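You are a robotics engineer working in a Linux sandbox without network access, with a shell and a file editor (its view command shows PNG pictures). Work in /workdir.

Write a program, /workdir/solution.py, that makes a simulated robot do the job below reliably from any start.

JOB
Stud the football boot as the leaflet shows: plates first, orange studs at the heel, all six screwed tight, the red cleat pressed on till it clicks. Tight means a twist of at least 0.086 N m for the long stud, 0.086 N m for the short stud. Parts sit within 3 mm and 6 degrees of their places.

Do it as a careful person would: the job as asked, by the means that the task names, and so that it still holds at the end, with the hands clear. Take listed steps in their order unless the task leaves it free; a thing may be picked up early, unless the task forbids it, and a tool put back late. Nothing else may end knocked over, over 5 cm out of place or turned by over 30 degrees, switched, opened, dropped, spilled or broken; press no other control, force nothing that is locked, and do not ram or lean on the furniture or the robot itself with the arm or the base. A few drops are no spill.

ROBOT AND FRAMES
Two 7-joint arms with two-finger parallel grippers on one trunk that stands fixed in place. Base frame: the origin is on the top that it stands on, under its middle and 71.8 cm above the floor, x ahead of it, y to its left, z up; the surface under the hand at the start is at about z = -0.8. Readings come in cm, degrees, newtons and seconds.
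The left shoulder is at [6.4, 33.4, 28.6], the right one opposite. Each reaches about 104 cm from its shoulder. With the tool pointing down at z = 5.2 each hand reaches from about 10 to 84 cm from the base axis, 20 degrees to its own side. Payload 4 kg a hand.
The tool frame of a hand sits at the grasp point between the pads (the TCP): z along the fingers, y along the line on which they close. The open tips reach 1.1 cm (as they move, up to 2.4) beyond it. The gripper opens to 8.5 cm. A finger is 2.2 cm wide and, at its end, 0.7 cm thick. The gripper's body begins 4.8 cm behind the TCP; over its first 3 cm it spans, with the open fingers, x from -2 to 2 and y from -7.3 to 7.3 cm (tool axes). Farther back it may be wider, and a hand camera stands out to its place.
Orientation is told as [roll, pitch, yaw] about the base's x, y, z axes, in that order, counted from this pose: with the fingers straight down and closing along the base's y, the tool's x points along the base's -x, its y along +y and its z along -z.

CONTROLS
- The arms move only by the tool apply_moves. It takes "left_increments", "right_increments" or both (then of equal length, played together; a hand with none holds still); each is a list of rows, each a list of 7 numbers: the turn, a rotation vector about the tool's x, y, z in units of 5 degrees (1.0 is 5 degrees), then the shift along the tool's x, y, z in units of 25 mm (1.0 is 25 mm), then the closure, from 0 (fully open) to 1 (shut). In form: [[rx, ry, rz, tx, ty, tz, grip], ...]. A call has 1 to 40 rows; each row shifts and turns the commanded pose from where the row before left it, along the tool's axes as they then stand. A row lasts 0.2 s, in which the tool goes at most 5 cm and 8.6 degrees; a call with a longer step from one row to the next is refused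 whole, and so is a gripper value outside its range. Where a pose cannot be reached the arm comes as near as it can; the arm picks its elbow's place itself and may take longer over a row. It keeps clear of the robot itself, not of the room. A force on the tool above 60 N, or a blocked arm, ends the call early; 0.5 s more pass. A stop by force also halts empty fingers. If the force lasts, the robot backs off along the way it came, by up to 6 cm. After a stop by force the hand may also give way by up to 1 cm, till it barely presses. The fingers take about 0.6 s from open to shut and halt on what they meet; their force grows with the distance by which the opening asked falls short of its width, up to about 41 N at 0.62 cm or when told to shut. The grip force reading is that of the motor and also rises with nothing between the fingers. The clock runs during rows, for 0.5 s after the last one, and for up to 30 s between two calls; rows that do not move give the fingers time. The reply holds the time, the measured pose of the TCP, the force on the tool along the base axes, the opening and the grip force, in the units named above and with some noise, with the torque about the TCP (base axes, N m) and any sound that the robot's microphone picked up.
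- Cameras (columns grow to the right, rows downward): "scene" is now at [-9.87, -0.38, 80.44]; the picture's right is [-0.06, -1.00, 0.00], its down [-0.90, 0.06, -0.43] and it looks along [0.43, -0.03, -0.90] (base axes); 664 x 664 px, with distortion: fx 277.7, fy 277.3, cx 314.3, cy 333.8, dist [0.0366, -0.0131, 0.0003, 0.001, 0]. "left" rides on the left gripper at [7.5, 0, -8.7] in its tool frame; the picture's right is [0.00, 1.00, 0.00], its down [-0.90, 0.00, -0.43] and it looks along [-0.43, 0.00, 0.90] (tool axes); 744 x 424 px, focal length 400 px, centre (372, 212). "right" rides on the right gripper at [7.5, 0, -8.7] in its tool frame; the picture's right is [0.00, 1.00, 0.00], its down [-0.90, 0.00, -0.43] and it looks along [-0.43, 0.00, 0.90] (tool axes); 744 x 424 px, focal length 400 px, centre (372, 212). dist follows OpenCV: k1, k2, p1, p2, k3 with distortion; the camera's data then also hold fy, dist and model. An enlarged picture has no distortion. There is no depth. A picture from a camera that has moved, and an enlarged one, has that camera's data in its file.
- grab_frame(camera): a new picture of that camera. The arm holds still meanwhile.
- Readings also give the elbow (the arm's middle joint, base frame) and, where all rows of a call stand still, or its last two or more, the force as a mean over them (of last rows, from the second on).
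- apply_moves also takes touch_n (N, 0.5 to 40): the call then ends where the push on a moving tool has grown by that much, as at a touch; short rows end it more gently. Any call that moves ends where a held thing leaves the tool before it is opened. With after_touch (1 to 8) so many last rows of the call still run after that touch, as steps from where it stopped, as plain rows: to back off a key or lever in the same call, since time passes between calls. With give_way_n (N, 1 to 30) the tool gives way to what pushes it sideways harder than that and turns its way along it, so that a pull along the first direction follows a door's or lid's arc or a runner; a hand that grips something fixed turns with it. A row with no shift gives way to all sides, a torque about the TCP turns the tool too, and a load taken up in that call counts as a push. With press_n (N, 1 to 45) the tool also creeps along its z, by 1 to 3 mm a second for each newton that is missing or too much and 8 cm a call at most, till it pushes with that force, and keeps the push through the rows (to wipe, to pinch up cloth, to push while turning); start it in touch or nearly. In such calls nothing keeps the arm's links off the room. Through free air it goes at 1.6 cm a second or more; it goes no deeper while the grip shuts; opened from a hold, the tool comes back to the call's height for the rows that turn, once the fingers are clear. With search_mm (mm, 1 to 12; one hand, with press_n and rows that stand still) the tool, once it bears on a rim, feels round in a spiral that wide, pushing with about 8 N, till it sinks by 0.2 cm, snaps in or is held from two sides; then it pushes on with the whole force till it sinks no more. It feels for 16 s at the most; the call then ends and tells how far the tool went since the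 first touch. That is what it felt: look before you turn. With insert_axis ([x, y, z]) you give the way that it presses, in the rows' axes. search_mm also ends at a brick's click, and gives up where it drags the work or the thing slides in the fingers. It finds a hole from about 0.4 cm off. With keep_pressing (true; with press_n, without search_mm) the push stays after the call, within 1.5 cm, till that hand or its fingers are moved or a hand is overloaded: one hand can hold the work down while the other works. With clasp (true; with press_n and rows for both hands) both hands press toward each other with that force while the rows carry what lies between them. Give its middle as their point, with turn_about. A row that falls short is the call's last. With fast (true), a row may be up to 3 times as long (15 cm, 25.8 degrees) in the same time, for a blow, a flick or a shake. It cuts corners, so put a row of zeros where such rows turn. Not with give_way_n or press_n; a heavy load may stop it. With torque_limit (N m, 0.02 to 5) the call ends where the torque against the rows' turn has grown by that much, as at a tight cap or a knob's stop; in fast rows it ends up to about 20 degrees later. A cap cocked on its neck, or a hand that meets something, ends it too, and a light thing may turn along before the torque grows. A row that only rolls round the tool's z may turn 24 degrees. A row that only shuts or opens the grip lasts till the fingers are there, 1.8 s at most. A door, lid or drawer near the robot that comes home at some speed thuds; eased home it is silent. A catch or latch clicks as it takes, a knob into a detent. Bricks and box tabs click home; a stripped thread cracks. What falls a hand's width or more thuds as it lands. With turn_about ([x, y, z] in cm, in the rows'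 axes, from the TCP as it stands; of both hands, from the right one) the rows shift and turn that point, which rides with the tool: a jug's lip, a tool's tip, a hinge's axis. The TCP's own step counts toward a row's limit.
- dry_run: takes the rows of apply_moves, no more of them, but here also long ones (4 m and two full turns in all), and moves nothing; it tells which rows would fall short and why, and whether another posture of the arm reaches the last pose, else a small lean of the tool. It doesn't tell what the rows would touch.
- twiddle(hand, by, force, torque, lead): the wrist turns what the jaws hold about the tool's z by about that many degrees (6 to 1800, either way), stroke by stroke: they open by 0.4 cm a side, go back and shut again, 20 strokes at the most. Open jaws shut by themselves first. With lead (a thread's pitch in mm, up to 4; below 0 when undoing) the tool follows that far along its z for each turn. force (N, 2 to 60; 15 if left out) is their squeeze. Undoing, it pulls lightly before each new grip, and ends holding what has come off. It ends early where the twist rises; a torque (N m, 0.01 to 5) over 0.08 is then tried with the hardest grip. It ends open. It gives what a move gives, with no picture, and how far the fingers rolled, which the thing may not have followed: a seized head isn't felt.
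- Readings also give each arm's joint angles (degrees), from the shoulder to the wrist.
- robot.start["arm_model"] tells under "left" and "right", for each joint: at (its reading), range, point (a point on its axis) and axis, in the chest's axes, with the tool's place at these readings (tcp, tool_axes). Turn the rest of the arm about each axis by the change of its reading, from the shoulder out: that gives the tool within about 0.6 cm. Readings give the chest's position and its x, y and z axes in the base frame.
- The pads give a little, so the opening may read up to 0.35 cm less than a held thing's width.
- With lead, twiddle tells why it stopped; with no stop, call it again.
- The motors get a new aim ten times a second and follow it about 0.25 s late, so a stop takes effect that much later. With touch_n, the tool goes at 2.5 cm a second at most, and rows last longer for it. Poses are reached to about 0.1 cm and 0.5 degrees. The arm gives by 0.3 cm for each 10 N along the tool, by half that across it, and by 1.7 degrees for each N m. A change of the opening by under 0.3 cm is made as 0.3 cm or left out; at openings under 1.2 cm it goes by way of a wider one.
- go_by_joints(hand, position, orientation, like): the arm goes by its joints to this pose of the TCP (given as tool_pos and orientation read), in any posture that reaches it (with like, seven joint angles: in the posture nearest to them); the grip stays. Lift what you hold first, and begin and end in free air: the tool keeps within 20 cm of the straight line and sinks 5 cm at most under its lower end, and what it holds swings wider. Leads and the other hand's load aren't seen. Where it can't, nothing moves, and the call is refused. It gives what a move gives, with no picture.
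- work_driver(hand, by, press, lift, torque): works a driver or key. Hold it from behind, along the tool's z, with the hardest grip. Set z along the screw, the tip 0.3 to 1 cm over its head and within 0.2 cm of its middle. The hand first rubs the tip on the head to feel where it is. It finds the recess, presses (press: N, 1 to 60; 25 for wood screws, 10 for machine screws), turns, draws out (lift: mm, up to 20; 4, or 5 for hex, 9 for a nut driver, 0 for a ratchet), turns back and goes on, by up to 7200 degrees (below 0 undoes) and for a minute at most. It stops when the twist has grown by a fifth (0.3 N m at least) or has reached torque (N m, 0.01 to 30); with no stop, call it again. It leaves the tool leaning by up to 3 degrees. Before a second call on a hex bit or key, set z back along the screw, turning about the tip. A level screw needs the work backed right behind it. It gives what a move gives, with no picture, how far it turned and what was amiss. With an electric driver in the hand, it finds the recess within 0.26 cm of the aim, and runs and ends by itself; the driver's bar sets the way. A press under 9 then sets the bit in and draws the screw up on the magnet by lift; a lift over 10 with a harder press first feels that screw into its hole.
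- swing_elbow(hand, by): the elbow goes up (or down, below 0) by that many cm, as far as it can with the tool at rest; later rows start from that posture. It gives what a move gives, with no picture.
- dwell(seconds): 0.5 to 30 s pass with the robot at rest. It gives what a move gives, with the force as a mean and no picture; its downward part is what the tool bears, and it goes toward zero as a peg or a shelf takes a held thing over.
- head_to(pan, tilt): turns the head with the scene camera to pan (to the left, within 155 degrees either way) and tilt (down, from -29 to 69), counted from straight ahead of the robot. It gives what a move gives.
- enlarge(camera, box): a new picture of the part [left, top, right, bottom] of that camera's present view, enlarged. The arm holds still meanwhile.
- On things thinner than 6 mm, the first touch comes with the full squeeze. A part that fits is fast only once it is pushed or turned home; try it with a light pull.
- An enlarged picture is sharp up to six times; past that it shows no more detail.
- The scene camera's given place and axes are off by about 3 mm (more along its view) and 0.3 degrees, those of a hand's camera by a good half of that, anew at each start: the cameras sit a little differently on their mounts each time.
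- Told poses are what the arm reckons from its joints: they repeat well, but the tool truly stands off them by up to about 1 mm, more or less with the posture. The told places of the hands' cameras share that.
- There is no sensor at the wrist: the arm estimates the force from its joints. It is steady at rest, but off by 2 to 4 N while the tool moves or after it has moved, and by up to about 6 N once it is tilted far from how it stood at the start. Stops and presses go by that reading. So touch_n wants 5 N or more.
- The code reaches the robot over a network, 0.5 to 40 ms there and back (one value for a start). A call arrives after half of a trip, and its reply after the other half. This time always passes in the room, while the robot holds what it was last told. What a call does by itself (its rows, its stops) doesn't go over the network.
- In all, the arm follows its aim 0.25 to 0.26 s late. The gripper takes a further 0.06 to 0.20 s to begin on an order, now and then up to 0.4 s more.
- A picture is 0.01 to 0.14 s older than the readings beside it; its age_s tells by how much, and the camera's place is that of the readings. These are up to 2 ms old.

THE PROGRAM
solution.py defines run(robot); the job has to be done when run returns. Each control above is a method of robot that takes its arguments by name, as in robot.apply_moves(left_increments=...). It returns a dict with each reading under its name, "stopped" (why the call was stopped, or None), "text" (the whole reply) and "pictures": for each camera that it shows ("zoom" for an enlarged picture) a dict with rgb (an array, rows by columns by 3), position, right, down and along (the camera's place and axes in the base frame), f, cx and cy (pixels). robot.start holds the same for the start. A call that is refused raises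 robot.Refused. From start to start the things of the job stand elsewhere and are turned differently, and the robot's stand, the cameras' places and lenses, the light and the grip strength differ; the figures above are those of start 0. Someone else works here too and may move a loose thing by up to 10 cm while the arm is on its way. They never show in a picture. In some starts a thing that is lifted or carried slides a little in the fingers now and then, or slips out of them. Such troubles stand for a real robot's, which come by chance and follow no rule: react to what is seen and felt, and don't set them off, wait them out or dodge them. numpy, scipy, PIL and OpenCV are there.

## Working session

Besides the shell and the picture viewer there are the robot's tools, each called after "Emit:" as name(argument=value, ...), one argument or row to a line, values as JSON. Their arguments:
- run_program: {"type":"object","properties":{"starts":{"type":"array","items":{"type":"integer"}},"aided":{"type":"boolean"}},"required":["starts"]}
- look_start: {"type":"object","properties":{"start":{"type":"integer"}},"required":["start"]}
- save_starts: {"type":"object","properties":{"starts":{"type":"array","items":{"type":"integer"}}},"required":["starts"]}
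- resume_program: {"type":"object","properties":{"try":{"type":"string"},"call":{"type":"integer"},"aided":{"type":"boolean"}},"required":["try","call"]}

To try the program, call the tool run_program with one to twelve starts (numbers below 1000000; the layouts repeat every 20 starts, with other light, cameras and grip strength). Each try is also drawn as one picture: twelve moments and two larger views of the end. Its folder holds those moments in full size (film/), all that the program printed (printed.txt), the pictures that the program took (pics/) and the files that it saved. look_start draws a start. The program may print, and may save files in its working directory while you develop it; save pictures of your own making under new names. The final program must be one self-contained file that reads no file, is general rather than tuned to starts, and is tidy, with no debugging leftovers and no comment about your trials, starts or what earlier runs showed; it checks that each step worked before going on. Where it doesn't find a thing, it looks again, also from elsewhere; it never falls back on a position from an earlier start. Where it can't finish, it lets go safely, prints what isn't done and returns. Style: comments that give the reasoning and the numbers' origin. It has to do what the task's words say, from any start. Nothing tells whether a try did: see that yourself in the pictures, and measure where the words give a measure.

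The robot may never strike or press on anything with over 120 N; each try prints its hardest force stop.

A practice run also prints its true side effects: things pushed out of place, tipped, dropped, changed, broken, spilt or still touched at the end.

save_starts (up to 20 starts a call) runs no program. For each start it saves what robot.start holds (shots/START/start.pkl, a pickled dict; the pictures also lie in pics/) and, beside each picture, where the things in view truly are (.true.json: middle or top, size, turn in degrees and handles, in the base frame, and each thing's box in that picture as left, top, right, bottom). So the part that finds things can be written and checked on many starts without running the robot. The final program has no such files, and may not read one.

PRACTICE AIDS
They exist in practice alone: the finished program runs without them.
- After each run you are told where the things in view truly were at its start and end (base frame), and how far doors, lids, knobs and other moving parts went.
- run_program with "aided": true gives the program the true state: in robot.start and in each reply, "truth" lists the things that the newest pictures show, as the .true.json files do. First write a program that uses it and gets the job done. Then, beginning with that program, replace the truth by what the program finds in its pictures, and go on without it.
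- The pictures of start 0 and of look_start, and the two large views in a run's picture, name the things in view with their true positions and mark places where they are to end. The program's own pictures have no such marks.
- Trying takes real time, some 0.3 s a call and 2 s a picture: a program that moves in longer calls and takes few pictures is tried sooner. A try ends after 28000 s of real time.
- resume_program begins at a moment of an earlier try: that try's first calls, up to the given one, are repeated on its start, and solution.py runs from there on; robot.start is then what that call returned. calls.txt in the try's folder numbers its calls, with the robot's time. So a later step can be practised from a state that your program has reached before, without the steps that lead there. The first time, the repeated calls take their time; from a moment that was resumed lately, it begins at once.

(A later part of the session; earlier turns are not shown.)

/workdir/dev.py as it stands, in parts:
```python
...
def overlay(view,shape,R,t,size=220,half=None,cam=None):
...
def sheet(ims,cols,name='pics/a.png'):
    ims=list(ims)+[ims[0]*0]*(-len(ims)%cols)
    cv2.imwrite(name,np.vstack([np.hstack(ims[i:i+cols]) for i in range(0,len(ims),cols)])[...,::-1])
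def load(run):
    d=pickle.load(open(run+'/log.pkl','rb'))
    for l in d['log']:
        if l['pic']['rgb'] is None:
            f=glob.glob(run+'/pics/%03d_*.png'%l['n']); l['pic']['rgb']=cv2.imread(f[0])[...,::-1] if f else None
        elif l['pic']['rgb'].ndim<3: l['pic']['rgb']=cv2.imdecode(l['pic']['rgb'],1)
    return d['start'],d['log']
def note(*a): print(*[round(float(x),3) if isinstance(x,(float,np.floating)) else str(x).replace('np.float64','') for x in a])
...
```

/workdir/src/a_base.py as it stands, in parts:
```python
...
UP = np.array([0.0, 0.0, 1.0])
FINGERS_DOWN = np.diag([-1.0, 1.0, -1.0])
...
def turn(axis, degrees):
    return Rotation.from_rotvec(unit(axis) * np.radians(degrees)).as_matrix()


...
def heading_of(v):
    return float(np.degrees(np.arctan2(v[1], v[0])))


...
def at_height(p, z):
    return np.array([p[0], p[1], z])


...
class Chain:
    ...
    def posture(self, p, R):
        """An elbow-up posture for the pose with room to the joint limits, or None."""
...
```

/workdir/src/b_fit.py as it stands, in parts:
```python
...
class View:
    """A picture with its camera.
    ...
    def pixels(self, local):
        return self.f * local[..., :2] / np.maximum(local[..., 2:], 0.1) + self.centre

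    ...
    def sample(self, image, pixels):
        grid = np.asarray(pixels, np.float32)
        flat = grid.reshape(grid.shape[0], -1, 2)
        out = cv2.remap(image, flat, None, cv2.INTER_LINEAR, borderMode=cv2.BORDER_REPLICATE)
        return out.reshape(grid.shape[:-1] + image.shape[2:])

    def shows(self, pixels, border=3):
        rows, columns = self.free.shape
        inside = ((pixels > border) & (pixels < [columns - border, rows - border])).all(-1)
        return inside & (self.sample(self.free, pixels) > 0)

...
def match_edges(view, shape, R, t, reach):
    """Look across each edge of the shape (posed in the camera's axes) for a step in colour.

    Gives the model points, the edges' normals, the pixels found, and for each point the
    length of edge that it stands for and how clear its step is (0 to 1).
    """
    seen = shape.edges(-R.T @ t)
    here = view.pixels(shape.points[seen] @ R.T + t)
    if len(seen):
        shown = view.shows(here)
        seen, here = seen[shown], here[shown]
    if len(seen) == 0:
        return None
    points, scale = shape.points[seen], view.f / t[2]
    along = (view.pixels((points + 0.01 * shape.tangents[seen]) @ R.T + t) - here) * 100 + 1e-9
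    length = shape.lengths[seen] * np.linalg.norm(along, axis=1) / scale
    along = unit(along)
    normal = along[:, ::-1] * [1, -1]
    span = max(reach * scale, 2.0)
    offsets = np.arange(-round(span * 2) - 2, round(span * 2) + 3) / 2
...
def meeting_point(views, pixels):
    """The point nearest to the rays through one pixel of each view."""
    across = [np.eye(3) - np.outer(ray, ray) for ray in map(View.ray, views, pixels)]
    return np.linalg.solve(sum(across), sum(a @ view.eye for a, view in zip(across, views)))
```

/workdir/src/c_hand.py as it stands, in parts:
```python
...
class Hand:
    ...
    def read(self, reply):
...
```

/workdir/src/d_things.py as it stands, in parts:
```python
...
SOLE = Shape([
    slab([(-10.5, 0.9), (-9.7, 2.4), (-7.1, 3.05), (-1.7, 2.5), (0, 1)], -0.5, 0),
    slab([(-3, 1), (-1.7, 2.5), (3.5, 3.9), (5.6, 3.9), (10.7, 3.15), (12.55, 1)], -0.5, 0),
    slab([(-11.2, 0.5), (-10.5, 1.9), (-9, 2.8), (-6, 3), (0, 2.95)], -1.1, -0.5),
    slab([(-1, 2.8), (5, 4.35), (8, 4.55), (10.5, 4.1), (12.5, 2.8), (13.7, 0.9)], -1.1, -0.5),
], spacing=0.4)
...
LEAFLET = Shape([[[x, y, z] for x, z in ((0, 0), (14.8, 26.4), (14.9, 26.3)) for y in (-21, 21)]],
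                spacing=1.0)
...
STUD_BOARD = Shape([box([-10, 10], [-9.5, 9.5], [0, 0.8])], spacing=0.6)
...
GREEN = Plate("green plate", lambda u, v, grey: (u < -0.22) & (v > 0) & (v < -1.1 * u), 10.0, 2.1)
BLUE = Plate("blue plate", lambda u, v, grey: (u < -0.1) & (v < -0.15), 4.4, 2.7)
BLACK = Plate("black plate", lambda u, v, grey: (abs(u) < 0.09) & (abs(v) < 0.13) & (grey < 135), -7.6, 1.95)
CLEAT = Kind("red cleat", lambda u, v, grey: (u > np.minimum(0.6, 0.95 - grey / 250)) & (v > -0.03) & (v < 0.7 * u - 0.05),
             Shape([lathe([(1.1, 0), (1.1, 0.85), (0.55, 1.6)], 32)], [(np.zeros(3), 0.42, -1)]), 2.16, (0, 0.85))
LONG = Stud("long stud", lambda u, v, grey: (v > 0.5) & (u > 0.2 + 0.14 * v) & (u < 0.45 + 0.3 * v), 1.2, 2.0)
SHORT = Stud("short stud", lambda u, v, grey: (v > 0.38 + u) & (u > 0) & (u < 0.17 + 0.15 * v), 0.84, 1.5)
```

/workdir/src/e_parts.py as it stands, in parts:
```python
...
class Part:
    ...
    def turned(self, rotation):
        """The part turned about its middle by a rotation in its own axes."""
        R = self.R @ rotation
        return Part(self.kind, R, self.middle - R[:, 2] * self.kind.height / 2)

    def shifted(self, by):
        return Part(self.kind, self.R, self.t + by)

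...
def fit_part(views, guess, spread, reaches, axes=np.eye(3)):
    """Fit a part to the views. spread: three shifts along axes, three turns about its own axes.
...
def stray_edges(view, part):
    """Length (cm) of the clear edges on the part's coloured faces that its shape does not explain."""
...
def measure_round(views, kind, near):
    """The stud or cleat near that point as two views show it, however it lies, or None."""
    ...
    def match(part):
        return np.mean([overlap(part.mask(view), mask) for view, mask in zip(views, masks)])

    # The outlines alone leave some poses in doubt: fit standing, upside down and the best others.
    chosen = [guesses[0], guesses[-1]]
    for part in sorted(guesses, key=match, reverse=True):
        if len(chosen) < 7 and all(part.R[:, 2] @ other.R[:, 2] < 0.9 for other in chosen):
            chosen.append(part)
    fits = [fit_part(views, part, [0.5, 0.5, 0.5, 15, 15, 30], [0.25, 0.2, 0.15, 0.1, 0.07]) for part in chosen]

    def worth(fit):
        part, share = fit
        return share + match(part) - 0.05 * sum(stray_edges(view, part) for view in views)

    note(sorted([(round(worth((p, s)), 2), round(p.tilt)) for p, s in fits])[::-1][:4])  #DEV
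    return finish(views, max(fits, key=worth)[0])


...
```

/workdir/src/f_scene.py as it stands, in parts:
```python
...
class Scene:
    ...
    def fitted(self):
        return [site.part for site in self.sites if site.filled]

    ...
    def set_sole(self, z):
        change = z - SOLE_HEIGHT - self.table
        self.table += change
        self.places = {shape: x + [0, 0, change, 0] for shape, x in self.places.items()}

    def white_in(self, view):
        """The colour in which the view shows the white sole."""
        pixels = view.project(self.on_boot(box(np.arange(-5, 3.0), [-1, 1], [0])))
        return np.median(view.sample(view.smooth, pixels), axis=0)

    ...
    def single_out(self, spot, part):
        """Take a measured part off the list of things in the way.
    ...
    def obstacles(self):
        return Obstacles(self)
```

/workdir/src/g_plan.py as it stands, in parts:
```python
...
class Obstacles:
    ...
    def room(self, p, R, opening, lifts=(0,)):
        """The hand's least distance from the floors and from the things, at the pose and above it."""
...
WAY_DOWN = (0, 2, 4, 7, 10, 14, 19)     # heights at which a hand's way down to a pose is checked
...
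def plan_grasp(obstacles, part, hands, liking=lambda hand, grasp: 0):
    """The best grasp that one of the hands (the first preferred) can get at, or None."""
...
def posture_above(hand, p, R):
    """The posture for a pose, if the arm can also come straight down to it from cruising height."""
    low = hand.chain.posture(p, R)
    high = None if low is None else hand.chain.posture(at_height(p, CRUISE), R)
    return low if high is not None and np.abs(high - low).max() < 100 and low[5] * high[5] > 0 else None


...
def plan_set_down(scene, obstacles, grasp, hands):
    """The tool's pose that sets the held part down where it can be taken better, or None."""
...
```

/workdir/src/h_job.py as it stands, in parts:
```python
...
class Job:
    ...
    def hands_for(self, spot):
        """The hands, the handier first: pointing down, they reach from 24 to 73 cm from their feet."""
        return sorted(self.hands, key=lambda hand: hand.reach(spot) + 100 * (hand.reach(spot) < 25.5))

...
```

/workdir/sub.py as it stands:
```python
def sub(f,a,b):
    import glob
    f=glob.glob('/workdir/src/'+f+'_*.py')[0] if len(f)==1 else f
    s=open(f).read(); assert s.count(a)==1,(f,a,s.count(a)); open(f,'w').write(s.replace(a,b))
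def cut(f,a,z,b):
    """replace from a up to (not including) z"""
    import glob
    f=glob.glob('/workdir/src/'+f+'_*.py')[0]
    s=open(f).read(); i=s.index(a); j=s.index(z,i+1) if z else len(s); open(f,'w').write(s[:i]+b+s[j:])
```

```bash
        if not scene.find(hand.look(), SOLE, range(0, 360, 3), 0.5):
            raise Trouble("the boot is not where it was")

    def touch(self, hand, point, above=1.0):
        """The height at which the shut fingers meet something near a point over the sole."""
        R = down(hand.easy_yaw(point, self.scene.boot[3] + 90))
        self.go(hand, point + (TIP + above + 2.5) * UP, R)
        hand.set_jaws(0.0)
        hand.move(point + (TIP + above) * UP, R)
        if not hand.feel(2 * above):
            raise Trouble("the fingers met nothing")
        return hand.p[2] - TIP

    def calibrate(self, hand):
        """Feel the sole's height, and learn how the hand's camera truly sits on its mount.

        The posts must come out at the same places from three sides and from higher up.
        """
        TAG[0] = "cal"  #DEV
        scene = self.scene
        self.find_boot(hand)
        scene.set_sole(self.touch(hand, scene.on_boot(ARCH), above=1.5))
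        hand.rise(5)
        hand.set_jaws(WIDE_OPEN)
        pins = Shape(scene.pins(), spacing=0.08)
        marks = np.array([pin.mean(0) for pin in pins.solids])
        views, seen = [], []
        for side, height in ((-100, 10), (0, 10), (100, 10), (0, 28)):
            middle = scene.on_boot(marks.mean(0))
            self.go(hand, *looking_at(middle, hand.easy_yaw(middle) + side, scene.boot[2] + height))
            view = hand.look(middle, 16)
            if not scene.pin_boot(view) or seen and np.linalg.norm(scene.on_boot(marks.mean(0)) - middle) > 1.5:
                raise Trouble("the boot's posts are not to be made out")
            views.append(view)
            seen.append(view.project(scene.on_boot(marks)))

        def locate(x, view):
            R, eye = view.corrected(x[4:])
            return R.T @ turn(UP, x[3]), R.T @ (x[:3] - eye)

        def misses(x):
            out = [view.pixels(placed([marks], *locate(x, view))[0]) - pixels for view, pixels in zip(views, seen)]
            return np.r_[np.ravel(out), (x - told) / spread]

        # The mount is off by about 0.2 cm and 0.2 degrees.
        told, spread = np.r_[scene.boot, np.zeros(6)], np.array([1, 1, FIXED, 3] + [0.2] * 6)
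        x = least_squares(misses, told).x
        x, shares = fit_edges([(view, pins, locate) for view in views], x, spread, [0.1, 0.07, 0.06, 0.06])
        note("cal", hand.name, x, shares)  #DEV
        if not shares.min() > 0.35:
            raise Trouble("the pictures of the boot do not agree")
        scene.places[SOLE], hand.mount = x[:4], x[4:]
        hand.white = scene.white_in(views[-1])

    def prepare(self):
        scene = self.scene
        self.survey()
        by_head, view = scene.boot[:3], scene.views[0]
        for hand in self.hands:
            if not hand.mount.any():
                self.calibrate(hand)
        error = scene.boot[:3] - view.on_level(view.project(by_head), scene.boot[2])
        note("head error", error, scene.white, [h.white for h in self.hands])  #DEV
        if np.linalg.norm(error) < 2:
            scene.mount[:3] += error @ view.R

    # ------------------------------------------------------------ fetching a part

    def measure(self, hand, kind, spot):
        """Look at a spot from two sides. Gives the part there, or None, and the views."""
        obstacles, poses = self.scene.obstacles(), {}
        for yaw in range(0, 360, 20):
            p, R = looking_at(spot, yaw, CRUISE)
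            q = hand.chain.posture(p, R) if obstacles.in_sight(spot, p + R @ CAMERA) else None
            if q is not None and hand.reach(p) > 22 and p[0] > 16:
                poses[yaw] = p, R, strain(hand, q)
        pairs = [(a, b) for a, b in itertools.combinations(poses, 2) if abs(wrap(a - b)) >= 40]
        if not pairs:
            return None, []
        pair = min(pairs, key=lambda ab: abs(abs(wrap(ab[0] - ab[1])) - 90) / 40 + poses[ab[0]][2] + poses[ab[1]][2])
        views = []
        for yaw in pair:
            self.go(hand, *poses[yaw][:2])
            if hand.opening < WIDE_OPEN:
                hand.set_jaws(WIDE_OPEN)
            views.append(hand.look(spot, 5 + 2 * kind.radius))
        return (measure_plate if isinstance(kind, Plate) else measure_round)(views, kind, spot), views

    def spots_to_try(self, kind):
        """Spots where the head saw the kind's colour; then those seen by a hand, from all round the boot."""
        scene = self.scene
        yield from scene.likely_spots(kind)[:4]
        for offset in ([12, 0, 0], [0, -22, 0], [0, 22, 0], [-12, 0, 0], [0, -44, 0], [0, 44, 0]):
            at = at_height(scene.boot, scene.table) + offset
            hand = min(self.hands, key=lambda hand: hand.reach(at))
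            self.go(hand, *looking_at(at, hand.easy_yaw(at), CRUISE))
            hand.set_jaws(WIDE_OPEN)
            scene.spot_parts(hand.look())
            yield from scene.likely_spots(kind)[:3]

    def find_part(self, kind):
        TAG[0] = "survey"  #DEV
        self.survey()
        note("loose", [(k.name[:5], *np.round(s, 1).tolist()) for k, s in self.scene.loose])  #DEV
        for spot in self.spots_to_try(kind):
            TAG[0] = "measure " + kind.name  #DEV
            hands = self.hands_for(spot)
            part, views = self.measure(hands[0], kind, spot)
            if part:
                self.scene.single_out(spot, part)
                return part, views, hands
            self.scene.false.append((kind, spot))
            self.scene.loose = [item for item in self.scene.loose if item[1] is not spot]
        self.scene.false = [item for item in self.scene.false if item[0] is not kind]
        raise Trouble(f"no loose {kind.name} is to be seen")

    def tool_over(self, hand, site, grasp):
        """The tool's axes for putting a part on its site."""
        at, heading = self.scene.on_boot(site.at), self.scene.boot[3]
        if isinstance(site.kind, Plate):
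            yaw = heading_of(-grasp.R[:, 0])
            return down(yaw + wrap(heading - yaw, 180))
        # Closing along the boot keeps the fingers off the plate's rib.
        return down(hand.easy_yaw(at, heading + 90))

    def holding(self, hand, kind):
        return abs(hand.gap - kind.width) < 0.3

    def pick(self, grasp, views):
        """Close on the part and lift it. Gives the part in the tool's frame."""
        hand, part, kind = grasp.hand, grasp.part, grasp.part.kind
        TAG[0] = "pick " + kind.name  #DEV
        self.park(but=hand)
        hand.set_jaws(grasp.opening)
        self.go(hand, grasp.p + 4 * UP, grasp.R)
        # A last look from near: someone may have moved the part meanwhile.
        lean = FIXED if part.tilt < 0.01 else 2
        near = hand.look(part.middle, 4 + 2 * kind.radius)
        now, share = fit_part(views + [near], part, [0.2, 0.2, 0.2, lean, lean, 5], [0.2, 0.12, 0.07, 0.07])
        note("near", now.middle, now.middle - part.middle, share, colour_share(near, now))  #DEV
        if share < 0.2 or colour_share(near, now) < 0.3:
            raise Trouble(f"the {kind.name} is no longer where it was")
        p = grasp.p + now.middle - part.middle
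        hand.settle(p + (kind.height + 0.3) * UP, grasp.R)
        if hand.feel(hand.p[2] - p[2], step=0.3) and hand.p[2] - p[2] > 0.25:
            raise Trouble(f"the fingers met something beside the {kind.name}")
        hand.set_jaws(0.0)
        held = now.moved(hand.R.T, -hand.R.T @ hand.p)
        note("closed", hand.p - p, hand.gap, held.t)  #DEV
        if not self.holding(hand, kind):
            hand.set_jaws(grasp.opening)
            raise Trouble(f"the fingers missed the {kind.name}")
        self.grasp = grasp
        hand.move(hand.aim_p + 2 * UP, step=0.7)
        # The closing jaws have centred the part between them.
        return held.shifted(held.middle * [0, -1, 0])

    def set_down(self, pose):
        """Lower the held part till it touches, and let go."""
        hand, kind = self.grasp.hand, self.grasp.part.kind
        p, R = pose
        self.go(hand, p + 1.5 * UP, R)
        if self.holding(hand, kind) and hand.feel(1.8):
            hand.move(hand.aim_p + 0.08 * UP)
        note("set down", hand.p - p, hand.gap)  #DEV
        self.let_go(hand, kind.width + 1.5)
        hand.move(hand.aim_p + 3 * UP, step=1.0)

    def let_go(self, hand, opening):
        hand.set_jaws(opening)
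        self.grasp = None

    def fetch(self, site):
        """Take a part for the site in a straight hold; one that has fallen over is stood up first."""
        kind, scene = site.kind, self.scene

        def liking(hand, grasp):
            if not grasp.hold.straight:
                return 0
            q = hand.chain.posture(scene.on_boot(site.at) + TIP * UP, self.tool_over(hand, site, grasp))
            return -np.inf if q is None else -strain(hand, q)

        for _ in range(5):
            part, views, hands = self.find_part(kind)
            obstacles = scene.obstacles()
            grasp = plan_grasp(obstacles, part, hands, liking)
            pose = grasp and not grasp.hold.straight and plan_set_down(scene, obstacles, grasp, hands)
            grasp and note("grasp", grasp.hand.name, grasp.p, grasp.R[:, 2], grasp.R[:, 0], grasp.worth, grasp.opening, {k: v for k, v in vars(grasp.hold).items() if k != "R"}, obstacles.room(grasp.p, grasp.R, grasp.opening, WAY_DOWN), pose and (pose[0], pose[1][:, 2]))  #DEV
            if grasp is None or pose is None:
                raise Trouble(f"the fingers cannot get at the {kind.name}")
            held = self.pick(grasp, views)
            if grasp.hold.straight:
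                return held
            self.set_down(pose)
        raise Trouble(f"the {kind.name} does not stay upright")

    # ------------------------------------------------------------ putting it on

    def line_up(self, site, held):
        """Hover over the site and see in one picture how the part sits in the fingers and where the posts are.

        Gives the tool's pose that would have the part seated.
        """
        scene, hand, kind = self.scene, self.grasp.hand, site.kind
        TAG[0] = "hover " + kind.name  #DEV

        def seated():
            R = self.tool_over(hand, site, self.grasp)
            R = R @ turn([0, 1, 0], np.degrees(np.arctan2(held.R[0, 2], -held.R[2, 2])))
            return scene.on_boot(site.at) - R @ held.t, R

        for _ in range(4):
            p, R = seated()
            self.go(hand, p + (POST_HEIGHT + HOVER - site.at[2]) * UP, R)
            if not self.holding(hand, kind):
                raise Trouble(f"the {kind.name} slipped out of the fingers")
            view = hand.look(scene.on_boot(site.at) + 1.5 * UP, 9)
            guess = held.moved(hand.R, hand.p)
            part, share = fit_part([view], guess, [0.06, 0.03, 0.1, FIXED, 1.5, 20 if site.plate else FIXED],
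                                   [0.2, 0.12, 0.07, 0.07], hand.R)
            note("in hand", hand.R.T @ (part.t - guess.t), part.tilt, share, colour_share(view, part), hand.gap)  #DEV
            held = part.moved(hand.R.T, -hand.R.T @ hand.p)
            view.paint(view.free, part.solids, 0, 0.1 * view.scale(part.t))
            if not scene.pin_boot(view):
                self.find_boot(hand)
            elif np.linalg.norm(seated()[0] - p) < 0.5:
                return seated()
        raise Trouble("the boot's posts are not to be made out")

    def put_on(self, site, held):
        """Lower the part over its posts or peg as far as it goes by itself."""
        hand, kind = self.grasp.hand, site.kind
        p, R = self.line_up(site, held)
        top = (PEG_HEIGHT if kind is CLEAT else POST_HEIGHT) - site.at[2]
        rest = THREAD if site.plate else 0
        hand.settle(p + (top + 0.35) * UP, R)
        note("settled", hand.p - p)  #DEV
        touched = hand.feel(top + 0.35 - rest + 0.5)
        note("touch", touched, hand.p - p, hand.force)  #DEV
        if hand.p[2] - p[2] > rest + 0.17:
            hand.play([(hand.aim_p, hand.aim_R, 0.0)] * 3, press_n=25 if kind is CLEAT else 9, search_mm=3)
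            hand.aim_p, hand.aim_R = hand.p, hand.R
            note("search", hand.p - p, hand.force)  #DEV
        if not touched or hand.p[2] - p[2] > rest + 0.2 or not self.holding(hand, kind):
            raise Trouble(f"the {kind.name} did not go on")
        self.let_go(hand, kind.width + 0.65)
        site.filled = True
        if not site.plate:
            hand.rise(4)
        return hand

    def screw(self, hand, site):
        """Run a stud down its thread and tighten it.

        While its collar stands higher than the plate's rib, the wrist makes long strokes above
        the rib; after that, short ones beside it. The torque reading is too coarse to tell
        0.086 N m, so the jaws serve as a slipping clutch: squeezing with 25 N they are forced
        apart by the collar's corners only at about 0.2 N m, which shows in their opening.
        """
        scene, kind = self.scene, site.kind
        post = scene.on_boot(site.at)
        outward = unit(post - scene.on_boot(site.at * [1, 0, 1]))
        middle, beside = hand.easy_yaw(post), hand.easy_yaw(post, heading_of(outward))
        loose, tight = kind.width + 0.65, kind.width - 0.45
        over_rib = RIB_HEIGHT - PLATE_THICKNESS + 0.1
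        yaw = middle + wrap(heading_of(-hand.aim_R[:, 0]) - middle)

        def pose(yaw, tips, offset, opening):
            aside = offset * np.sign(level(beside) @ outward) * level(yaw)
            return post + aside + (tips + TIP) * UP, down(yaw), opening

        def roll(start, end, tips, offset, opening, lead=0.0):
            count = int(np.ceil(abs(end - start) / (8 if offset else 11.3)))
            return [pose(a, tips + lead * (a - start) / 360, offset, opening)
                    for a in np.linspace(start, end, count + 1)[1:]]

        slips, offset = 0, 0.0
        while slips < 2:
            if site.turned > 2 * 360 * THREAD / PITCH:
                raise Trouble(f"the {site.name} turns without getting tight")
            to_go = max(THREAD - site.turned * PITCH / 360, 0)
            tips = max(to_go + 0.2, over_rib + min(to_go, 0.06))
            if to_go + kind.band[1] - tips > 0.13:
                start, span = middle + 135, 270
            else:
                if not offset:
                    hand.play(roll(yaw, beside, tips, 0, loose))
                    yaw = beside
                start, span, tips, offset = beside + 22.5, 45, to_go + 0.25, 0.3
            hand.move(*pose(yaw, tips, offset, loose)[:2], step=0.4)
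            hand.trim()
            hand.play([pose(yaw, tips, offset, loose)] + roll(yaw, start, tips, offset, loose)
                      + [pose(start, tips, offset, loose)] + [pose(start, tips, offset, tight)] * 2)
            if not self.holding(hand, kind):
                hand.set_jaws(loose)
                raise Trouble(f"the {site.name} is not between the fingers")
            # Within the last two thirds of a turn, read the opening four times from corner to corner.
            step = span if (to_go / PITCH - 2 / 3) * 360 > span else 11.25
            yaw, gaps = start, [hand.gap]
            while yaw > start - span + 1:
                sunk = PITCH * (start - yaw) / 360 * (to_go > 0)
                if hand.play(roll(yaw, yaw - step, tips - sunk, offset, tight, PITCH * (to_go > 0))):
                    hand.set_jaws(loose)
                    raise Trouble(f"turning the {site.name} was stopped")
                yaw -= step
                site.turned += step
                gaps.append(hand.gap)
                if step < span and hand.gap - min(gaps) > 0.065 and hand.gap > kind.width:
                    slips += 1
                    break
            note("stroke", site.turned, gaps, hand.squeeze, hand.p - pose(yaw, tips, offset, 0)[0], hand.force, self.robot.near(post))  #DEV
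            hand.set_jaws(loose)
        hand.rise(3)

    def check_height(self, hand, site):
        top = self.scene.on_boot(site.at) + site.kind.height * UP
        excess = self.touch(hand, top, above=0.8) - top[2]
        note("height", excess)  #DEV
        hand.rise(3)
        if abs(excess) > 0.17:
            raise Trouble(f"the {site.name} stands {10 * excess:.1f} mm too high")

    def fit(self, site):
        if site.filled:
            hand = self.hands_for(self.scene.on_boot(site.at))[0]
            raise Trouble("TODO")
        hand = self.put_on(site, self.fetch(site))
        if site.plate:
            self.screw(hand, site)
        if not isinstance(site.kind, Plate):
            self.check_height(hand, site)
        site.done = True

    def make_safe(self):
        """Put down whatever is still held."""
        if self.grasp:
            hand, kind = self.grasp.hand, self.grasp.part.kind
            if self.holding(hand, kind):
                hand.rise(3)
                pose = plan_set_down(self.scene, self.scene.obstacles(), self.grasp, self.hands)
                self.set_down(pose)
            self.grasp = None

    def persist(self, step, *arguments):
        """Try a step several times. Gives None once it has worked, else what went wrong last."""
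        for _ in range(2):
            try:
                return step(*arguments)
            except (Trouble, self.robot.Refused) as trouble:
                reason = str(trouble)
                print("Trouble:", reason)
                note("TROUBLE", reason)  #DEV
                self.make_safe()
        return reason

    def run(self):
        if self.persist(self.prepare) is None:
            for site in self.scene.sites:
                note("SITE", site.name)  #DEV
                self.persist(self.fit, site)
                if site is self.scene.sites[STOP]: break  #DEV
        self.park()


def run(robot):
    Job(robot).run()
E
cat > src/x_log.py <<'E'


import pickle, time, traceback
np.set_printoptions(precision=2,suppress=True,linewidth=250)
LOG=[]; TAG=['']; NOTES=[]; CALLS=[]; NOW=[0,0]
def note(*a):
    NOTES.append('%d %.0fs '%tuple(NOW)+' '.join(str(round(float(x),2)) if isinstance(x,(float,np.floating)) else ' '.join(str(x).replace('np.float64','').replace('array','').split()) for x in a))
class Spy:
    """Records pictures with poses for offline work."""
    def __init__(s,robot): s._r=robot; s.start=robot.start; s.Refused=robot.Refused; s.last=robot.start; s.truth=robot.start.get('truth'); s.n=0
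    def near(s,p):
        if not s.truth: return ''
        t=min(s.truth,key=lambda t:np.linalg.norm(t['centre']-p)); return '%s %s y%s t%s'%(t['name'][:5],t['centre'],t['yaw'],t['tilt'])
    def __getattr__(s,name):
        f=getattr(s._r,name)
        def g(**kw):
            try: r=f(**kw)
            except s.Refused as e:
                note('REFUSED',name,e); raise
            s.n+=1
            if r.get('truth'): s.truth=r['truth']
            if name in('grab_frame','enlarge'):
                pic=dict(list(r['pictures'].values())[0]); pic['rgb']=None
                LOG.append(dict(tag=TAG[0],n=s.n,cam=kw['camera'],pic=pic,truth=r.get('truth'),read={k:v for k,v in s.last.items() if k.startswith(('left','right','clock'))}))
                CALLS.append('%d %s %s %s'%(s.n,name,kw['camera'],TAG[0]))
            else:
                s.last=r; h=kw.get('hand') or ('left' if 'left_increments' in kw else 'right')
                extra=[l[:330] for l in r['text'].split('\n') if not l.startswith(('left_','right_','chest','head','clock')) and 'joints allow' not in l]
                extra=['touch' if "as much as was asked" in l else l for l in extra if 'stops so far' not in l]
                CALLS.append(' '.join(map(str,[s.n,r['clock'],name[:5],h[0],len(kw.get(h+'_increments',[])),{k:v for k,v in kw.items() if k.endswith(('_n','_mm'))} or '',r[h+'_tool_pos'],r[h+'_orientation'],'F',r[h+'_force'],'g',r[h+'_finger_gap'],r[h+'_gripper_force'],'q',np.round(r[h+'_joint angles']).astype(int).tolist(),s.near(np.array(r[h+'_tool_pos'])-[0,0,2]),extra or ''])).replace(', ',','))
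                if [e for e in extra if e!='touch']: NOW[0]=s.n; note('TEXT',extra)
            NOW[:]=s.n,s.last['clock']
            return r
        return g
_run=run
def run(robot):
    robot=Spy(robot); t0=time.time()
    try: _run(robot)
    except Exception: print(traceback.format_exc()[-900:])
    st={k:v for k,v in robot.start.items() if k!='pictures'}
    pickle.dump(dict(start=st,log=LOG),open('log.pkl','wb'))
    open('notes.txt','w').write('\n'.join(NOTES)+'\n'); open('trace.txt','w').write('\n'.join(CALLS)+'\n')
    print('clock',robot.last['clock'],'real',round(time.time()-t0),'cpu',round(time.process_time()))
E
cat > build.sh <<'E'
#!/bin/bash
# build.sh dev [extra python]  |  build.sh final
cd /workdir
if [ "$1" = final ]; then cat src/[a-w]_*.py | grep -v '#DEV$' > solution.py
else (cat src/[a-w]_*.py src/x_log.py; echo "STOP=-1"; echo "$2") > solution.py; fi
python -c "exec(open('solution.py').read())" && wc -l solution.py
E
chmod +x build.sh; python - <<'E'
from sub import *
s=open('dev.py').read()
s=s.replace("        if l['pic']['rgb'].ndim<3:","        if l['pic']['rgb'] is None:\n            f=glob.glob(run+'/pics/%03d_*.png'%l['n']); l['pic']['rgb']=cv2.imread(f[0])[...,::-1] if f else None\n        elif l['pic']['rgb'].ndim<3:")
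open('dev.py','w').write(s+"TAG=['']\n")
E
./build.sh dev "STOP=4"; head -8 runs/013_start19/calls.txt
cat > t13.py <<'E'
exec(open('dev.py').read())
for r in('19','11','18','14','5'):
    s,L=load('runs/013_start'+r)
    class Rb:
        start=s; seq=[0,2,3]
        def head_to(**k):pass
        def grab_frame(**k): return {'pictures':{'scene':L[0]['pic']}}
        def enlarge(**k): return {'pictures':{'zoom':L[Rb.seq.pop(0)]['pic']}}
    note=lambda *a:None
    J=Job(Rb);t0=time.time();J.scene.survey();print(r,L[0]['n'],round(time.time()-t0,1),[(k.name[:5],*np.round(p,1).tolist()) for k,p in J.scene.loose])
E
python t13.py
```

```text
1725 solution.py
1 3.0 s apply_moves
2 7.5 s go_by_joints
3 7.6 s enlarge
4 7.6 s enlarge
5 7.7 s enlarge
6 7.7 s enlarge
7 11.8 s apply_moves
8 11.9 s grab_frameTraceback (most recent call last):
  File "/workdir/t13.py", line 10, in <module>
    J=Job(Rb);t0=time.time();J.scene.survey();print(r,L[0]['n'],round(time.time()-t0,1),[(k.name[:5],*np.round(p,1).tolist()) for k,p in J.scene.loose])
                             ~~~~~~~~~~~~~~^^
  File "/workdir/src/f_scene.py", line 128, in survey
    self.spot_parts(view)
    ~~~~~~~~~~~~~~~^^^^^^
  File "/workdir/src/f_scene.py", line 143, in spot_parts
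    pixels = self.dark_plates(view)
  File "/workdir/src/f_scene.py", line 155, in dark_plates
    places = plate_places(view, BLACK, grid(middle, 30, 0.25))
  File "/workdir/src/e_parts.py", line 103, in plate_places
    return places[view.shows(pixels) & (view.sample(share, pixels) > 0.5)]
                  ~~~~~~~~~~^^^^^^^^
  File "/workdir/src/b_fit.py", line 135, in shows
    return inside & (self.sample(self.free, pixels) > 0)
                     ~~~~~~~~~~~^^^^^^^^^^^^^^^^^^^
  File "/workdir/src/b_fit.py", line 129, in sample
    out = cv2.remap(image, flat, None, cv2.INTER_LINEAR, borderMode=cv2.BORDER_REPLICATE)
cv2.error: OpenCV(4.12.0) /io/opencv/modules/imgproc/src/imgwarp.cpp:1713: error: (-215:Assertion failed) dst.cols < SHRT_MAX && dst.rows < SHRT_MAX && src.cols < SHRT_MAX && src.rows < SHRT_MAX in function 'remap'
```

```bash
cd /workdir && df -h . | tail -1; python - <<'E'
from sub import *
cut('b','        grid = np.asarray(pixels, np.float32)','    def shows(','''        # OpenCV takes maps of at most 32767 rows, so the pixels are laid out 256 to a row.
        count = pixels.size // 2
        rows = np.resize(pixels.astype(np.float32), (count // 256 + 1, 256, 2))
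        out = cv2.remap(image, rows, None, cv2.INTER_LINEAR, borderMode=cv2.BORDER_REPLICATE)
        return out.reshape(-1, *image.shape[2:])[:count].reshape(pixels.shape[:-1] + image.shape[2:])

''')
sub('b','''    if len(seen):
        shown = view.shows(here)
        seen, here = seen[shown], here[shown]
''','''    shown = view.shows(here)
    seen, here = seen[shown], here[shown]
''')
sub('src/x_log.py',"pic['rgb']=None","pic['rgb']=cv2.imencode('.png',np.asarray(pic['rgb']))[1]")
E
cat >> t13.py <<'E'
    sc=J.scene;cal=pickle.load(open('pics/cal.pkl','rb'))[r];sc.set_sole(cal[2]);sc.places[SOLE]=cal[:4]
    K={'long stud':LONG,'short stud':SHORT,'centre cleat':CLEAT,'black stud plate':BLACK,'blue stud plate':BLUE,'green stud plate':GREEN}
    w=sc.white_in(View(L[5]['pic'],cal[4:]));P=[l for l in L if l['tag'] in K];pl,lo=sc.places,sc.loose
    for a,b in zip(P[::2],P[1::2]):
        k=K[a['tag']];rt=a['cam']=='right'
        if not rt: continue
        V=[View(l['pic'],cal[4:],w) for l in(a,b)];near=meeting_point(V,[[372,212]]*2);p=measure_round(V,k,near)
        if p.tilt==0: continue
        sc.places,sc.loose=pl,lo;sc.single_out(near,p);O=sc.obstacles();t0=time.time()
        g=plan_grasp(O,p,J.hands_for(near));print('  ',k.name,p.middle,round(p.tilt),p.R[:,2],'low %.2f'%(np.vstack(p.solids)[:,2].min()-sc.table),end=' ')
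        if g:
            h=g.hold;print(g.hand.name,'w%.1f'%g.worth,g.R[:,2],h.lean,h.straight or (h.rest,int(h.set_lean),round(float(h.drop),2)),round(g.opening,2),np.array(O.room(g.p,g.R,g.opening,WAY_DOWN)),round(time.time()-t0,1),end=' ')
            if not h.straight: d=plan_set_down(sc,O,g,J.hands);print(d and (d[0],d[1][:,2]),round(time.time()-t0,1),end='')
        print()
E
python t13.py
```

```text
/dev/vda        252G  1.9G   80G   3% /
19 3 10.0 [('black', 22.0, -1.8, 0.2), ('red c', 41.6, -16.6, 0.2), ('long ', 21.7, -28.8, 0.2), ('long ', 40.1, -11.1, 0.2), ('short', 37.5, -30.6, 0.2), ('short', 31.4, -22.3, 0.8), ('short', 22.8, -23.7, 0.8), ('short', 26.5, -12.2, 0.8), ('green', 24.9, 33.0, 2.0), ('blue ', 33.9, 32.4, 2.0), ('black', 29.7, 24.6, 2.0), ('short', 51.3, 31.0, 0.2), ('short', 61.5, 29.6, 0.2), ('short', 52.6, 56.9, 0.2)]
   long stud [ 21.196 -28.566   0.773] 91 [ 0.267 -0.963 -0.024] low 0.02 right w5.1 [-0.176  0.637 -0.751] 50 (0, 50, 0.25) 2.7 [0.127 2.535] 2.2 None 3.9
   long stud [ 39.717 -10.398   0.719] 90 [ 0.986  0.164 -0.001] low -0.06 right w1.5 [-0.172 -0.029 -0.985] -80 (-90, 10, 0.0) 2.7 [0.08  1.349] 2.0 (array([ 32.571, -16.193,   3.864]), array([-0.087, -0.15 , -0.985])) 16.9
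   short stud [ 22.746 -23.384   1.512] 0 [-0.  0.  1.] low 0.88 left w20.0 [ 0. -0. -1.] 0 True 2.7 [0.282 2.169] 0.4 
   short stud [ 36.744 -29.906   0.664] 180 [ 0.006  0.004 -1.   ] low 0.03 right w2.1 [ 0.053 -0.494 -0.868] 150 (90, 60, 0.0) 2.7 [0.179 2.114] 2.5 None 3.6
   red cleat [ 40.551 -15.925   1.39 ] 34 [-0.565  0.001  0.825] low 0.23 left w16.0 [ 0.565 -0.001 -0.825] 0 True 3.16 [0.521 1.244] 0.3 
11 3 10.0 [('black', 21.3, 0.6, 0.2), ('red c', 33.3, -16.4, 0.8), ('long ', 19.1, -31.1, 0.2), ('long ', 39.7, -10.6, 0.2), ('long ', 47.5, -51.9, 0.2), ('short', 36.1, -22.6, 0.8), ('short', 28.0, -20.5, 0.8), ('short', 20.9, -13.7, 0.8), ('short', 21.7, -17.2, 0.8), ('green', 24.6, 34.9, 2.0), ('blue ', 34.0, 34.5, 2.0), ('black', 29.6, 26.6, 2.0), ('short', 43.7, 31.1, 0.2), ('short', 50.4, 30.3, 0.2), ('short', 57.7, 29.2, 0.2), ('short', 53.9, 57.3, 0.2), ('short', 59.3, 50.9, 0.2)]
   long stud [ 19.44  -30.77    0.774] 89 [0.959 0.283 0.022] low -0.10 left w9.7 [-0.461 -0.136 -0.877] 60 (0, 60, 0.01) 2.7 [0.146 2.907] 0.5 (array([ 22.672, -24.035,   2.898]), array([ 0.814,  0.296, -0.5  ])) 4.0
   long stud [ 39.906 -10.509   0.763] 90 [0.999 0.033 0.008] low -0.11 right w2.7 [ 0.008  0.    -1.   ] -90 (-90, 0, 0.0) 2.7 [0.241 1.374] 2.0 (array([ 34.764, -11.452,   3.63 ]), array([ 0.,  0., -1.])) 18.4
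18 3 10.3 [('black', 22.3, -0.8, 0.2), ('red c', 38.7, -20.0, 0.2), ('red c', 59.2, -49.9, 0.2), ('long ', 23.0, -27.9, 0.8), ('long ', 33.4, -13.2, 0.8), ('long ', 47.0, -53.5, 0.2), ('short', 36.5, -28.3, 0.8), ('short', 21.2, -22.1, 0.8), ('short', 21.4, -12.7, 0.8), ('short', 27.1, -14.5, 0.8), ('green', 24.3, 32.8, 2.0), ('blue ', 33.9, 32.4, 2.0), ('black', 29.3, 24.7, 2.0), ('short', 51.3, 27.5, 0.2), ('short', 62.4, 27.2, 0.2), ('short', 53.6, 56.2, 0.2)]
   long stud [ 23.648 -27.477   1.324] 0 [0. 0. 1.] low 0.74 left w19.9 [-0. -0. -1.] 0 True 2.7 [0.144 3.429] 0.2 
   long stud [ 34.178 -12.73    1.38 ] 0 [-0.  0.  1.] low 0.80 right w20.0 [ 0. -0. -1.] 0 True 2.7 [0.2   2.581] 0.2 
   red cleat [ 38.694 -19.246   0.818] 31 [ 0.51  -0.04   0.859] low -0.01 right w9.0 [-0.186  0.014 -0.982] -20 (0, -20, 0.0) 3.16 [0.216 0.764] 2.0 (array([ 28.461, -24.139,   2.985]), array([-0.321, -0.117, -0.94 ])) 6.1
14 3 10.6 [('black', 23.9, -2.1, 0.2), ('red c', 40.4, -25.7, 0.8), ('long ', 30.7, -32.8, 0.2), ('long ', 36.6, -10.4, 0.8), ('short', 38.5, -29.6, 0.2), ('short', 29.4, -20.3, 0.8), ('short', 26.4, -11.5, 0.8), ('short', 33.0, -15.6, 0.8), ('green', 27.5, 31.3, 2.0), ('blue ', 37.1, 31.7, 2.0), ('black', 33.1, 23.5, 2.0), ('short', 52.5, 28.1, 0.2)]
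   long stud [ 31.504 -33.316   0.798] 0 [-0.  0.  1.] low 0.02 right w15.7 [ 0. -0. -1.] 0 True 2.7 [0.218 4.247] 1.4 
   short stud [ 38.901 -30.081   0.91 ] 37 [ 0.013 -0.598  0.802] low -0.01 right w18.7 [-0.013  0.598 -0.802] 0 True 2.7 [0.16  1.696] 0.0 
5 3 10.7 [('black', 24.3, -2.5, 0.2), ('red c', 40.1, -24.1, 0.8), ('long ', 42.2, -19.8, 0.2), ('long ', 27.6, -27.8, 0.8), ('short', 37.0, -28.9, 0.8), ('short', 22.0, -23.9, 0.8), ('short', 24.2, -14.4, 0.8), ('short', 30.9, -26.1, 0.8), ('green', 29.2, 30.8, 2.0), ('blue ', 38.9, 30.0, 2.0), ('black', 33.6, 22.5, 2.0), ('short', 41.3, 54.2, 0.2), ('short', 50.1, 25.6, 0.2), ('short', 62.4, 25.6, 0.2), ('short', 56.1, 25.6, 0.2), ('short', 47.0, 56.0, 0.2)]
   long stud [ 42.802 -19.323   0.348] 89 [ 0.999 -0.05   0.012] low -0.12 right w2.6 [ 0.012 -0.001 -1.   ] -90 (-90, 0, 0.0) 2.7 [0.204 0.608] 2.6 (array([ 35.222, -16.72 ,   3.03 ]), array([ 0.,  0., -1.])) 19.8
```

```bash
cd /workdir && cat > t14.py <<'E'
exec(open('dev.py').read())
s,L=load('runs/013_start19');cal=pickle.load(open('pics/cal.pkl','rb'))['19']
class Rb: start=s
J=Job(Rb);sc=J.scene;sc.table=cal[2]-15.05
sc.places={SOLE:cal[:4],LEAFLET:np.r_[41.85,-17.5,sc.table,0],STUD_BOARD:np.r_[28.7,-18,sc.table,0]};O=sc.obstacles()
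for hand in J.hands:
  print(hand.name)
  for x in (38,32,26,20):
    row=[]
    for y in (-12,-18,-24,-34,-42):
        n=[0,0,0]
        for hd in range(0,360,15):
            R=turn(UP,hd)@turn([0,1,0],55)@FINGERS_DOWN;p=np.array([x,y,1.6])-2*R[:,2]
            if O.room(p,R,3.2,WAY_DOWN)[1]>.7:
                n[0]+=1
                if hand.chain.posture(p,R) is not None:
                    n[1]+=1;n[2]+=posture_above(hand,p,R) is not None
        row.append(n)
    print(x,row)
w=sc.white_in(View(L[5]['pic'],cal[4:]));V=[View(l['pic'],cal[4:],w) for l in L if l['tag']=='centre cleat']
near=meeting_point(V,[[372,212]]*2);p=measure_round(V,CLEAT,near)
q,sh=fit_part(V,p.turned(turn([0,1,0],180)).shifted(-.6*p.R[:,2]),[.5,.5,.5,15,15,30],[.25,.2,.15,.1,.07]);print(q.tilt,q.middle,sh,[stray_edges(v,k) for v in V for k in(p,q)])
sheet([overlay(v,CLEAT.shape,k.R,k.t,260) for k in(p,q) for v in V],4)
E
python t14.py
```

```text
right
38 [[24, 19, 6], [24, 18, 5], [24, 19, 0], [11, 5, 0], [15, 10, 0]]
32 [[24, 18, 1], [24, 17, 0], [24, 17, 1], [16, 9, 0], [19, 12, 0]]
26 [[24, 17, 0], [24, 17, 2], [24, 16, 4], [18, 11, 2], [20, 12, 2]]
20 [[24, 17, 2], [24, 17, 4], [24, 16, 6], [18, 10, 2], [21, 13, 5]]
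left
38 [[24, 16, 9], [24, 15, 7], [24, 13, 4], [11, 6, 2], [15, 5, 2]]
32 [[24, 17, 11], [24, 15, 9], [24, 14, 7], [16, 7, 2], [19, 7, 2]]
26 [[24, 17, 8], [24, 16, 10], [24, 14, 9], [18, 8, 3], [20, 8, 3]]
20 [[24, 16, 6], [24, 17, 10], [24, 15, 7], [18, 8, 4], [21, 9, 4]]
[((1.24), 34), ((0.92), 157), ((0.82), 45), ((0.8), 85)]
red cleat [ 40.551 -15.925   1.39 ] 34.431 0.688 0.891
148.12392085476256 [ 40.946 -15.944   0.867] 0.848970982754482 [np.float64(3.3170276459948758), np.float64(0.9164327516111823), np.float64(3.0565375744306444), np.float64(0.0)]
```

View /workdir/pics/a.png

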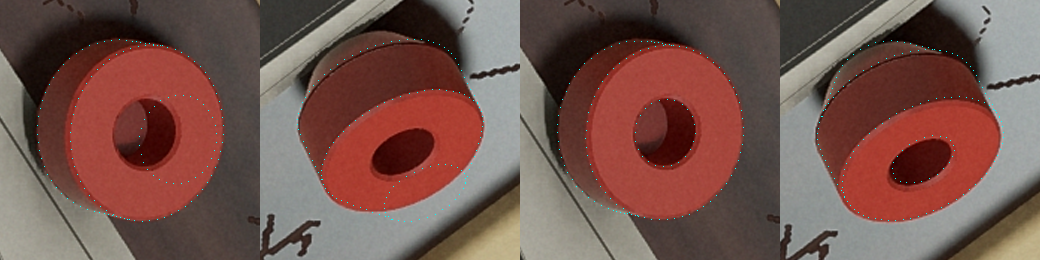

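```bash
cd /workdir && python - <<'E'
from sub import *
cut('e','    fits = [fit_part(views, part, [0.5,','    note(sorted','''    def fitted(part):
        return fit_part(views, part, [0.5, 0.5, 0.5, 15, 15, 30], [0.25, 0.2, 0.15, 0.1, 0.07])

    def worth(fit):
        part, share = fit
        return share + match(part) - 0.05 * sum(stray_edges(view, part) for view in views) + 0.1 * (part.tilt < 8)

    # Turned over about its collar, a part keeps most of its outline: try the best two that way as well.
    fits = sorted(map(fitted, chosen), key=worth)
    fits += [fitted(part.turned(FINGERS_DOWN).shifted(part.R[:, 2] * (kind.band[1] - kind.height)))
             for part, _ in fits[-2:]]
''')
E
cat > t14.py <<'E'
exec(open('dev.py').read())
s,L=load('runs/013_start19');cal=pickle.load(open('pics/cal.pkl','rb'))['19']
class Rb: start=s
J=Job(Rb);sc=J.scene;sc.table=cal[2]-15.05
sc.places={SOLE:cal[:4],LEAFLET:np.r_[41.85,-17.5,sc.table,0],STUD_BOARD:np.r_[28.7,-18,sc.table,0]};O=sc.obstacles()
f=lambda q:None if q is None else q[[1,2,3,4,5,6]].astype(int).tolist()
for hand in J.hands:
  for x,y in ((32,-16),(25,-22)):
        print(hand.name,x,y)
        for hd in range(0,360,30):
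            R=turn(UP,hd)@turn([0,1,0],55)@FINGERS_DOWN;p=np.array([x,y,2])-2*R[:,2]
            if min(O.room(p,R,3.2,WAY_DOWN))>.1:
                print(' ',int(heading_of(-R[:,2])),[f(hand.chain.posture(at_height(p,z),R)) for z in(p[2],9,33)])
E
python t14.py
```

```text
right 32 -16
  59 [[66, 20, 79, 0, 88, -158], [59, 20, 81, 1, 93, -157], None]
  180 [None, None, [-10, 0, 138, 59, 71, -123]]
  -149 [None, None, None]
  -120 [None, None, [-15, 0, 141, -61, 68, 119]]
  -90 [[57, 0, 136, -78, 51, -163], [45, 0, 138, 108, -53, 4], [4, 0, 124, -50, 82, 133]]
  -59 [[56, 0, 114, 133, -61, -8], [47, 0, 115, 136, -66, -13], [19, 0, 104, -39, 96, 139]]
right 25 -22
  119 [[55, 0, 124, -140, -55, 0], [45, 0, 125, -143, -61, 6], [13, 0, 113, 31, 99, -149]]
  150 [[58, 0, 141, 65, 43, 156], [46, 0, 143, 56, 48, 169], [0, 0, 128, 39, 92, -143]]
  180 [None, None, [-16, 0, 141, 41, 93, -138]]
  -149 [None, None, None]
  -120 [None, None, [-16, 0, 142, -41, 93, 138]]
  -90 [[59, 0, 142, -65, 43, -156], [48, -20, 143, 132, -36, -3], [0, 0, 128, -38, 92, 143]]
  -59 [[55, 0, 124, 141, -54, 0], [45, 0, 125, 144, -61, -5], [13, 0, 113, -31, 99, 149]]
left 32 -16
  59 [[58, 0, 100, -78, 56, 155], [51, 0, 101, -74, 57, 148], [27, 0, 91, -59, 71, 112]]
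  180 [[59, 0, 96, 73, 58, -151], [52, 0, 97, 70, 60, -145], [29, 0, 87, 57, 75, -113]]
  -149 [[70, 0, 62, 47, 83, -139], [64, 0, 64, 46, 86, -136], [48, 0, 51, 48, 105, -114]]
  -120 [None, None, None]
  -90 [None, None, None]
  -59 [None, None, None]
left 25 -22
  119 [[55, 0, 129, -18, -59, -1], [45, 0, 130, -21, -51, 1], [9, 0, 117, -86, -16, 74]]
  150 [[56, 0, 111, -74, -50, 14], [48, 0, 112, -80, -49, 23], [21, 0, 101, 68, 53, -107]]
  180 [[64, 0, 81, 62, 65, -142], [57, 0, 82, 60, 68, -137], [38, 0, 71, 54, 84, -111]]
  -149 [[79, 0, 40, 43, 96, -133], [73, 0, 42, 43, 99, -130], [63, 40, 23, 19, 115, -98]]
  -120 [None, None, None]
  -90 [None, None, None]
  -59 [None, None, None]
```

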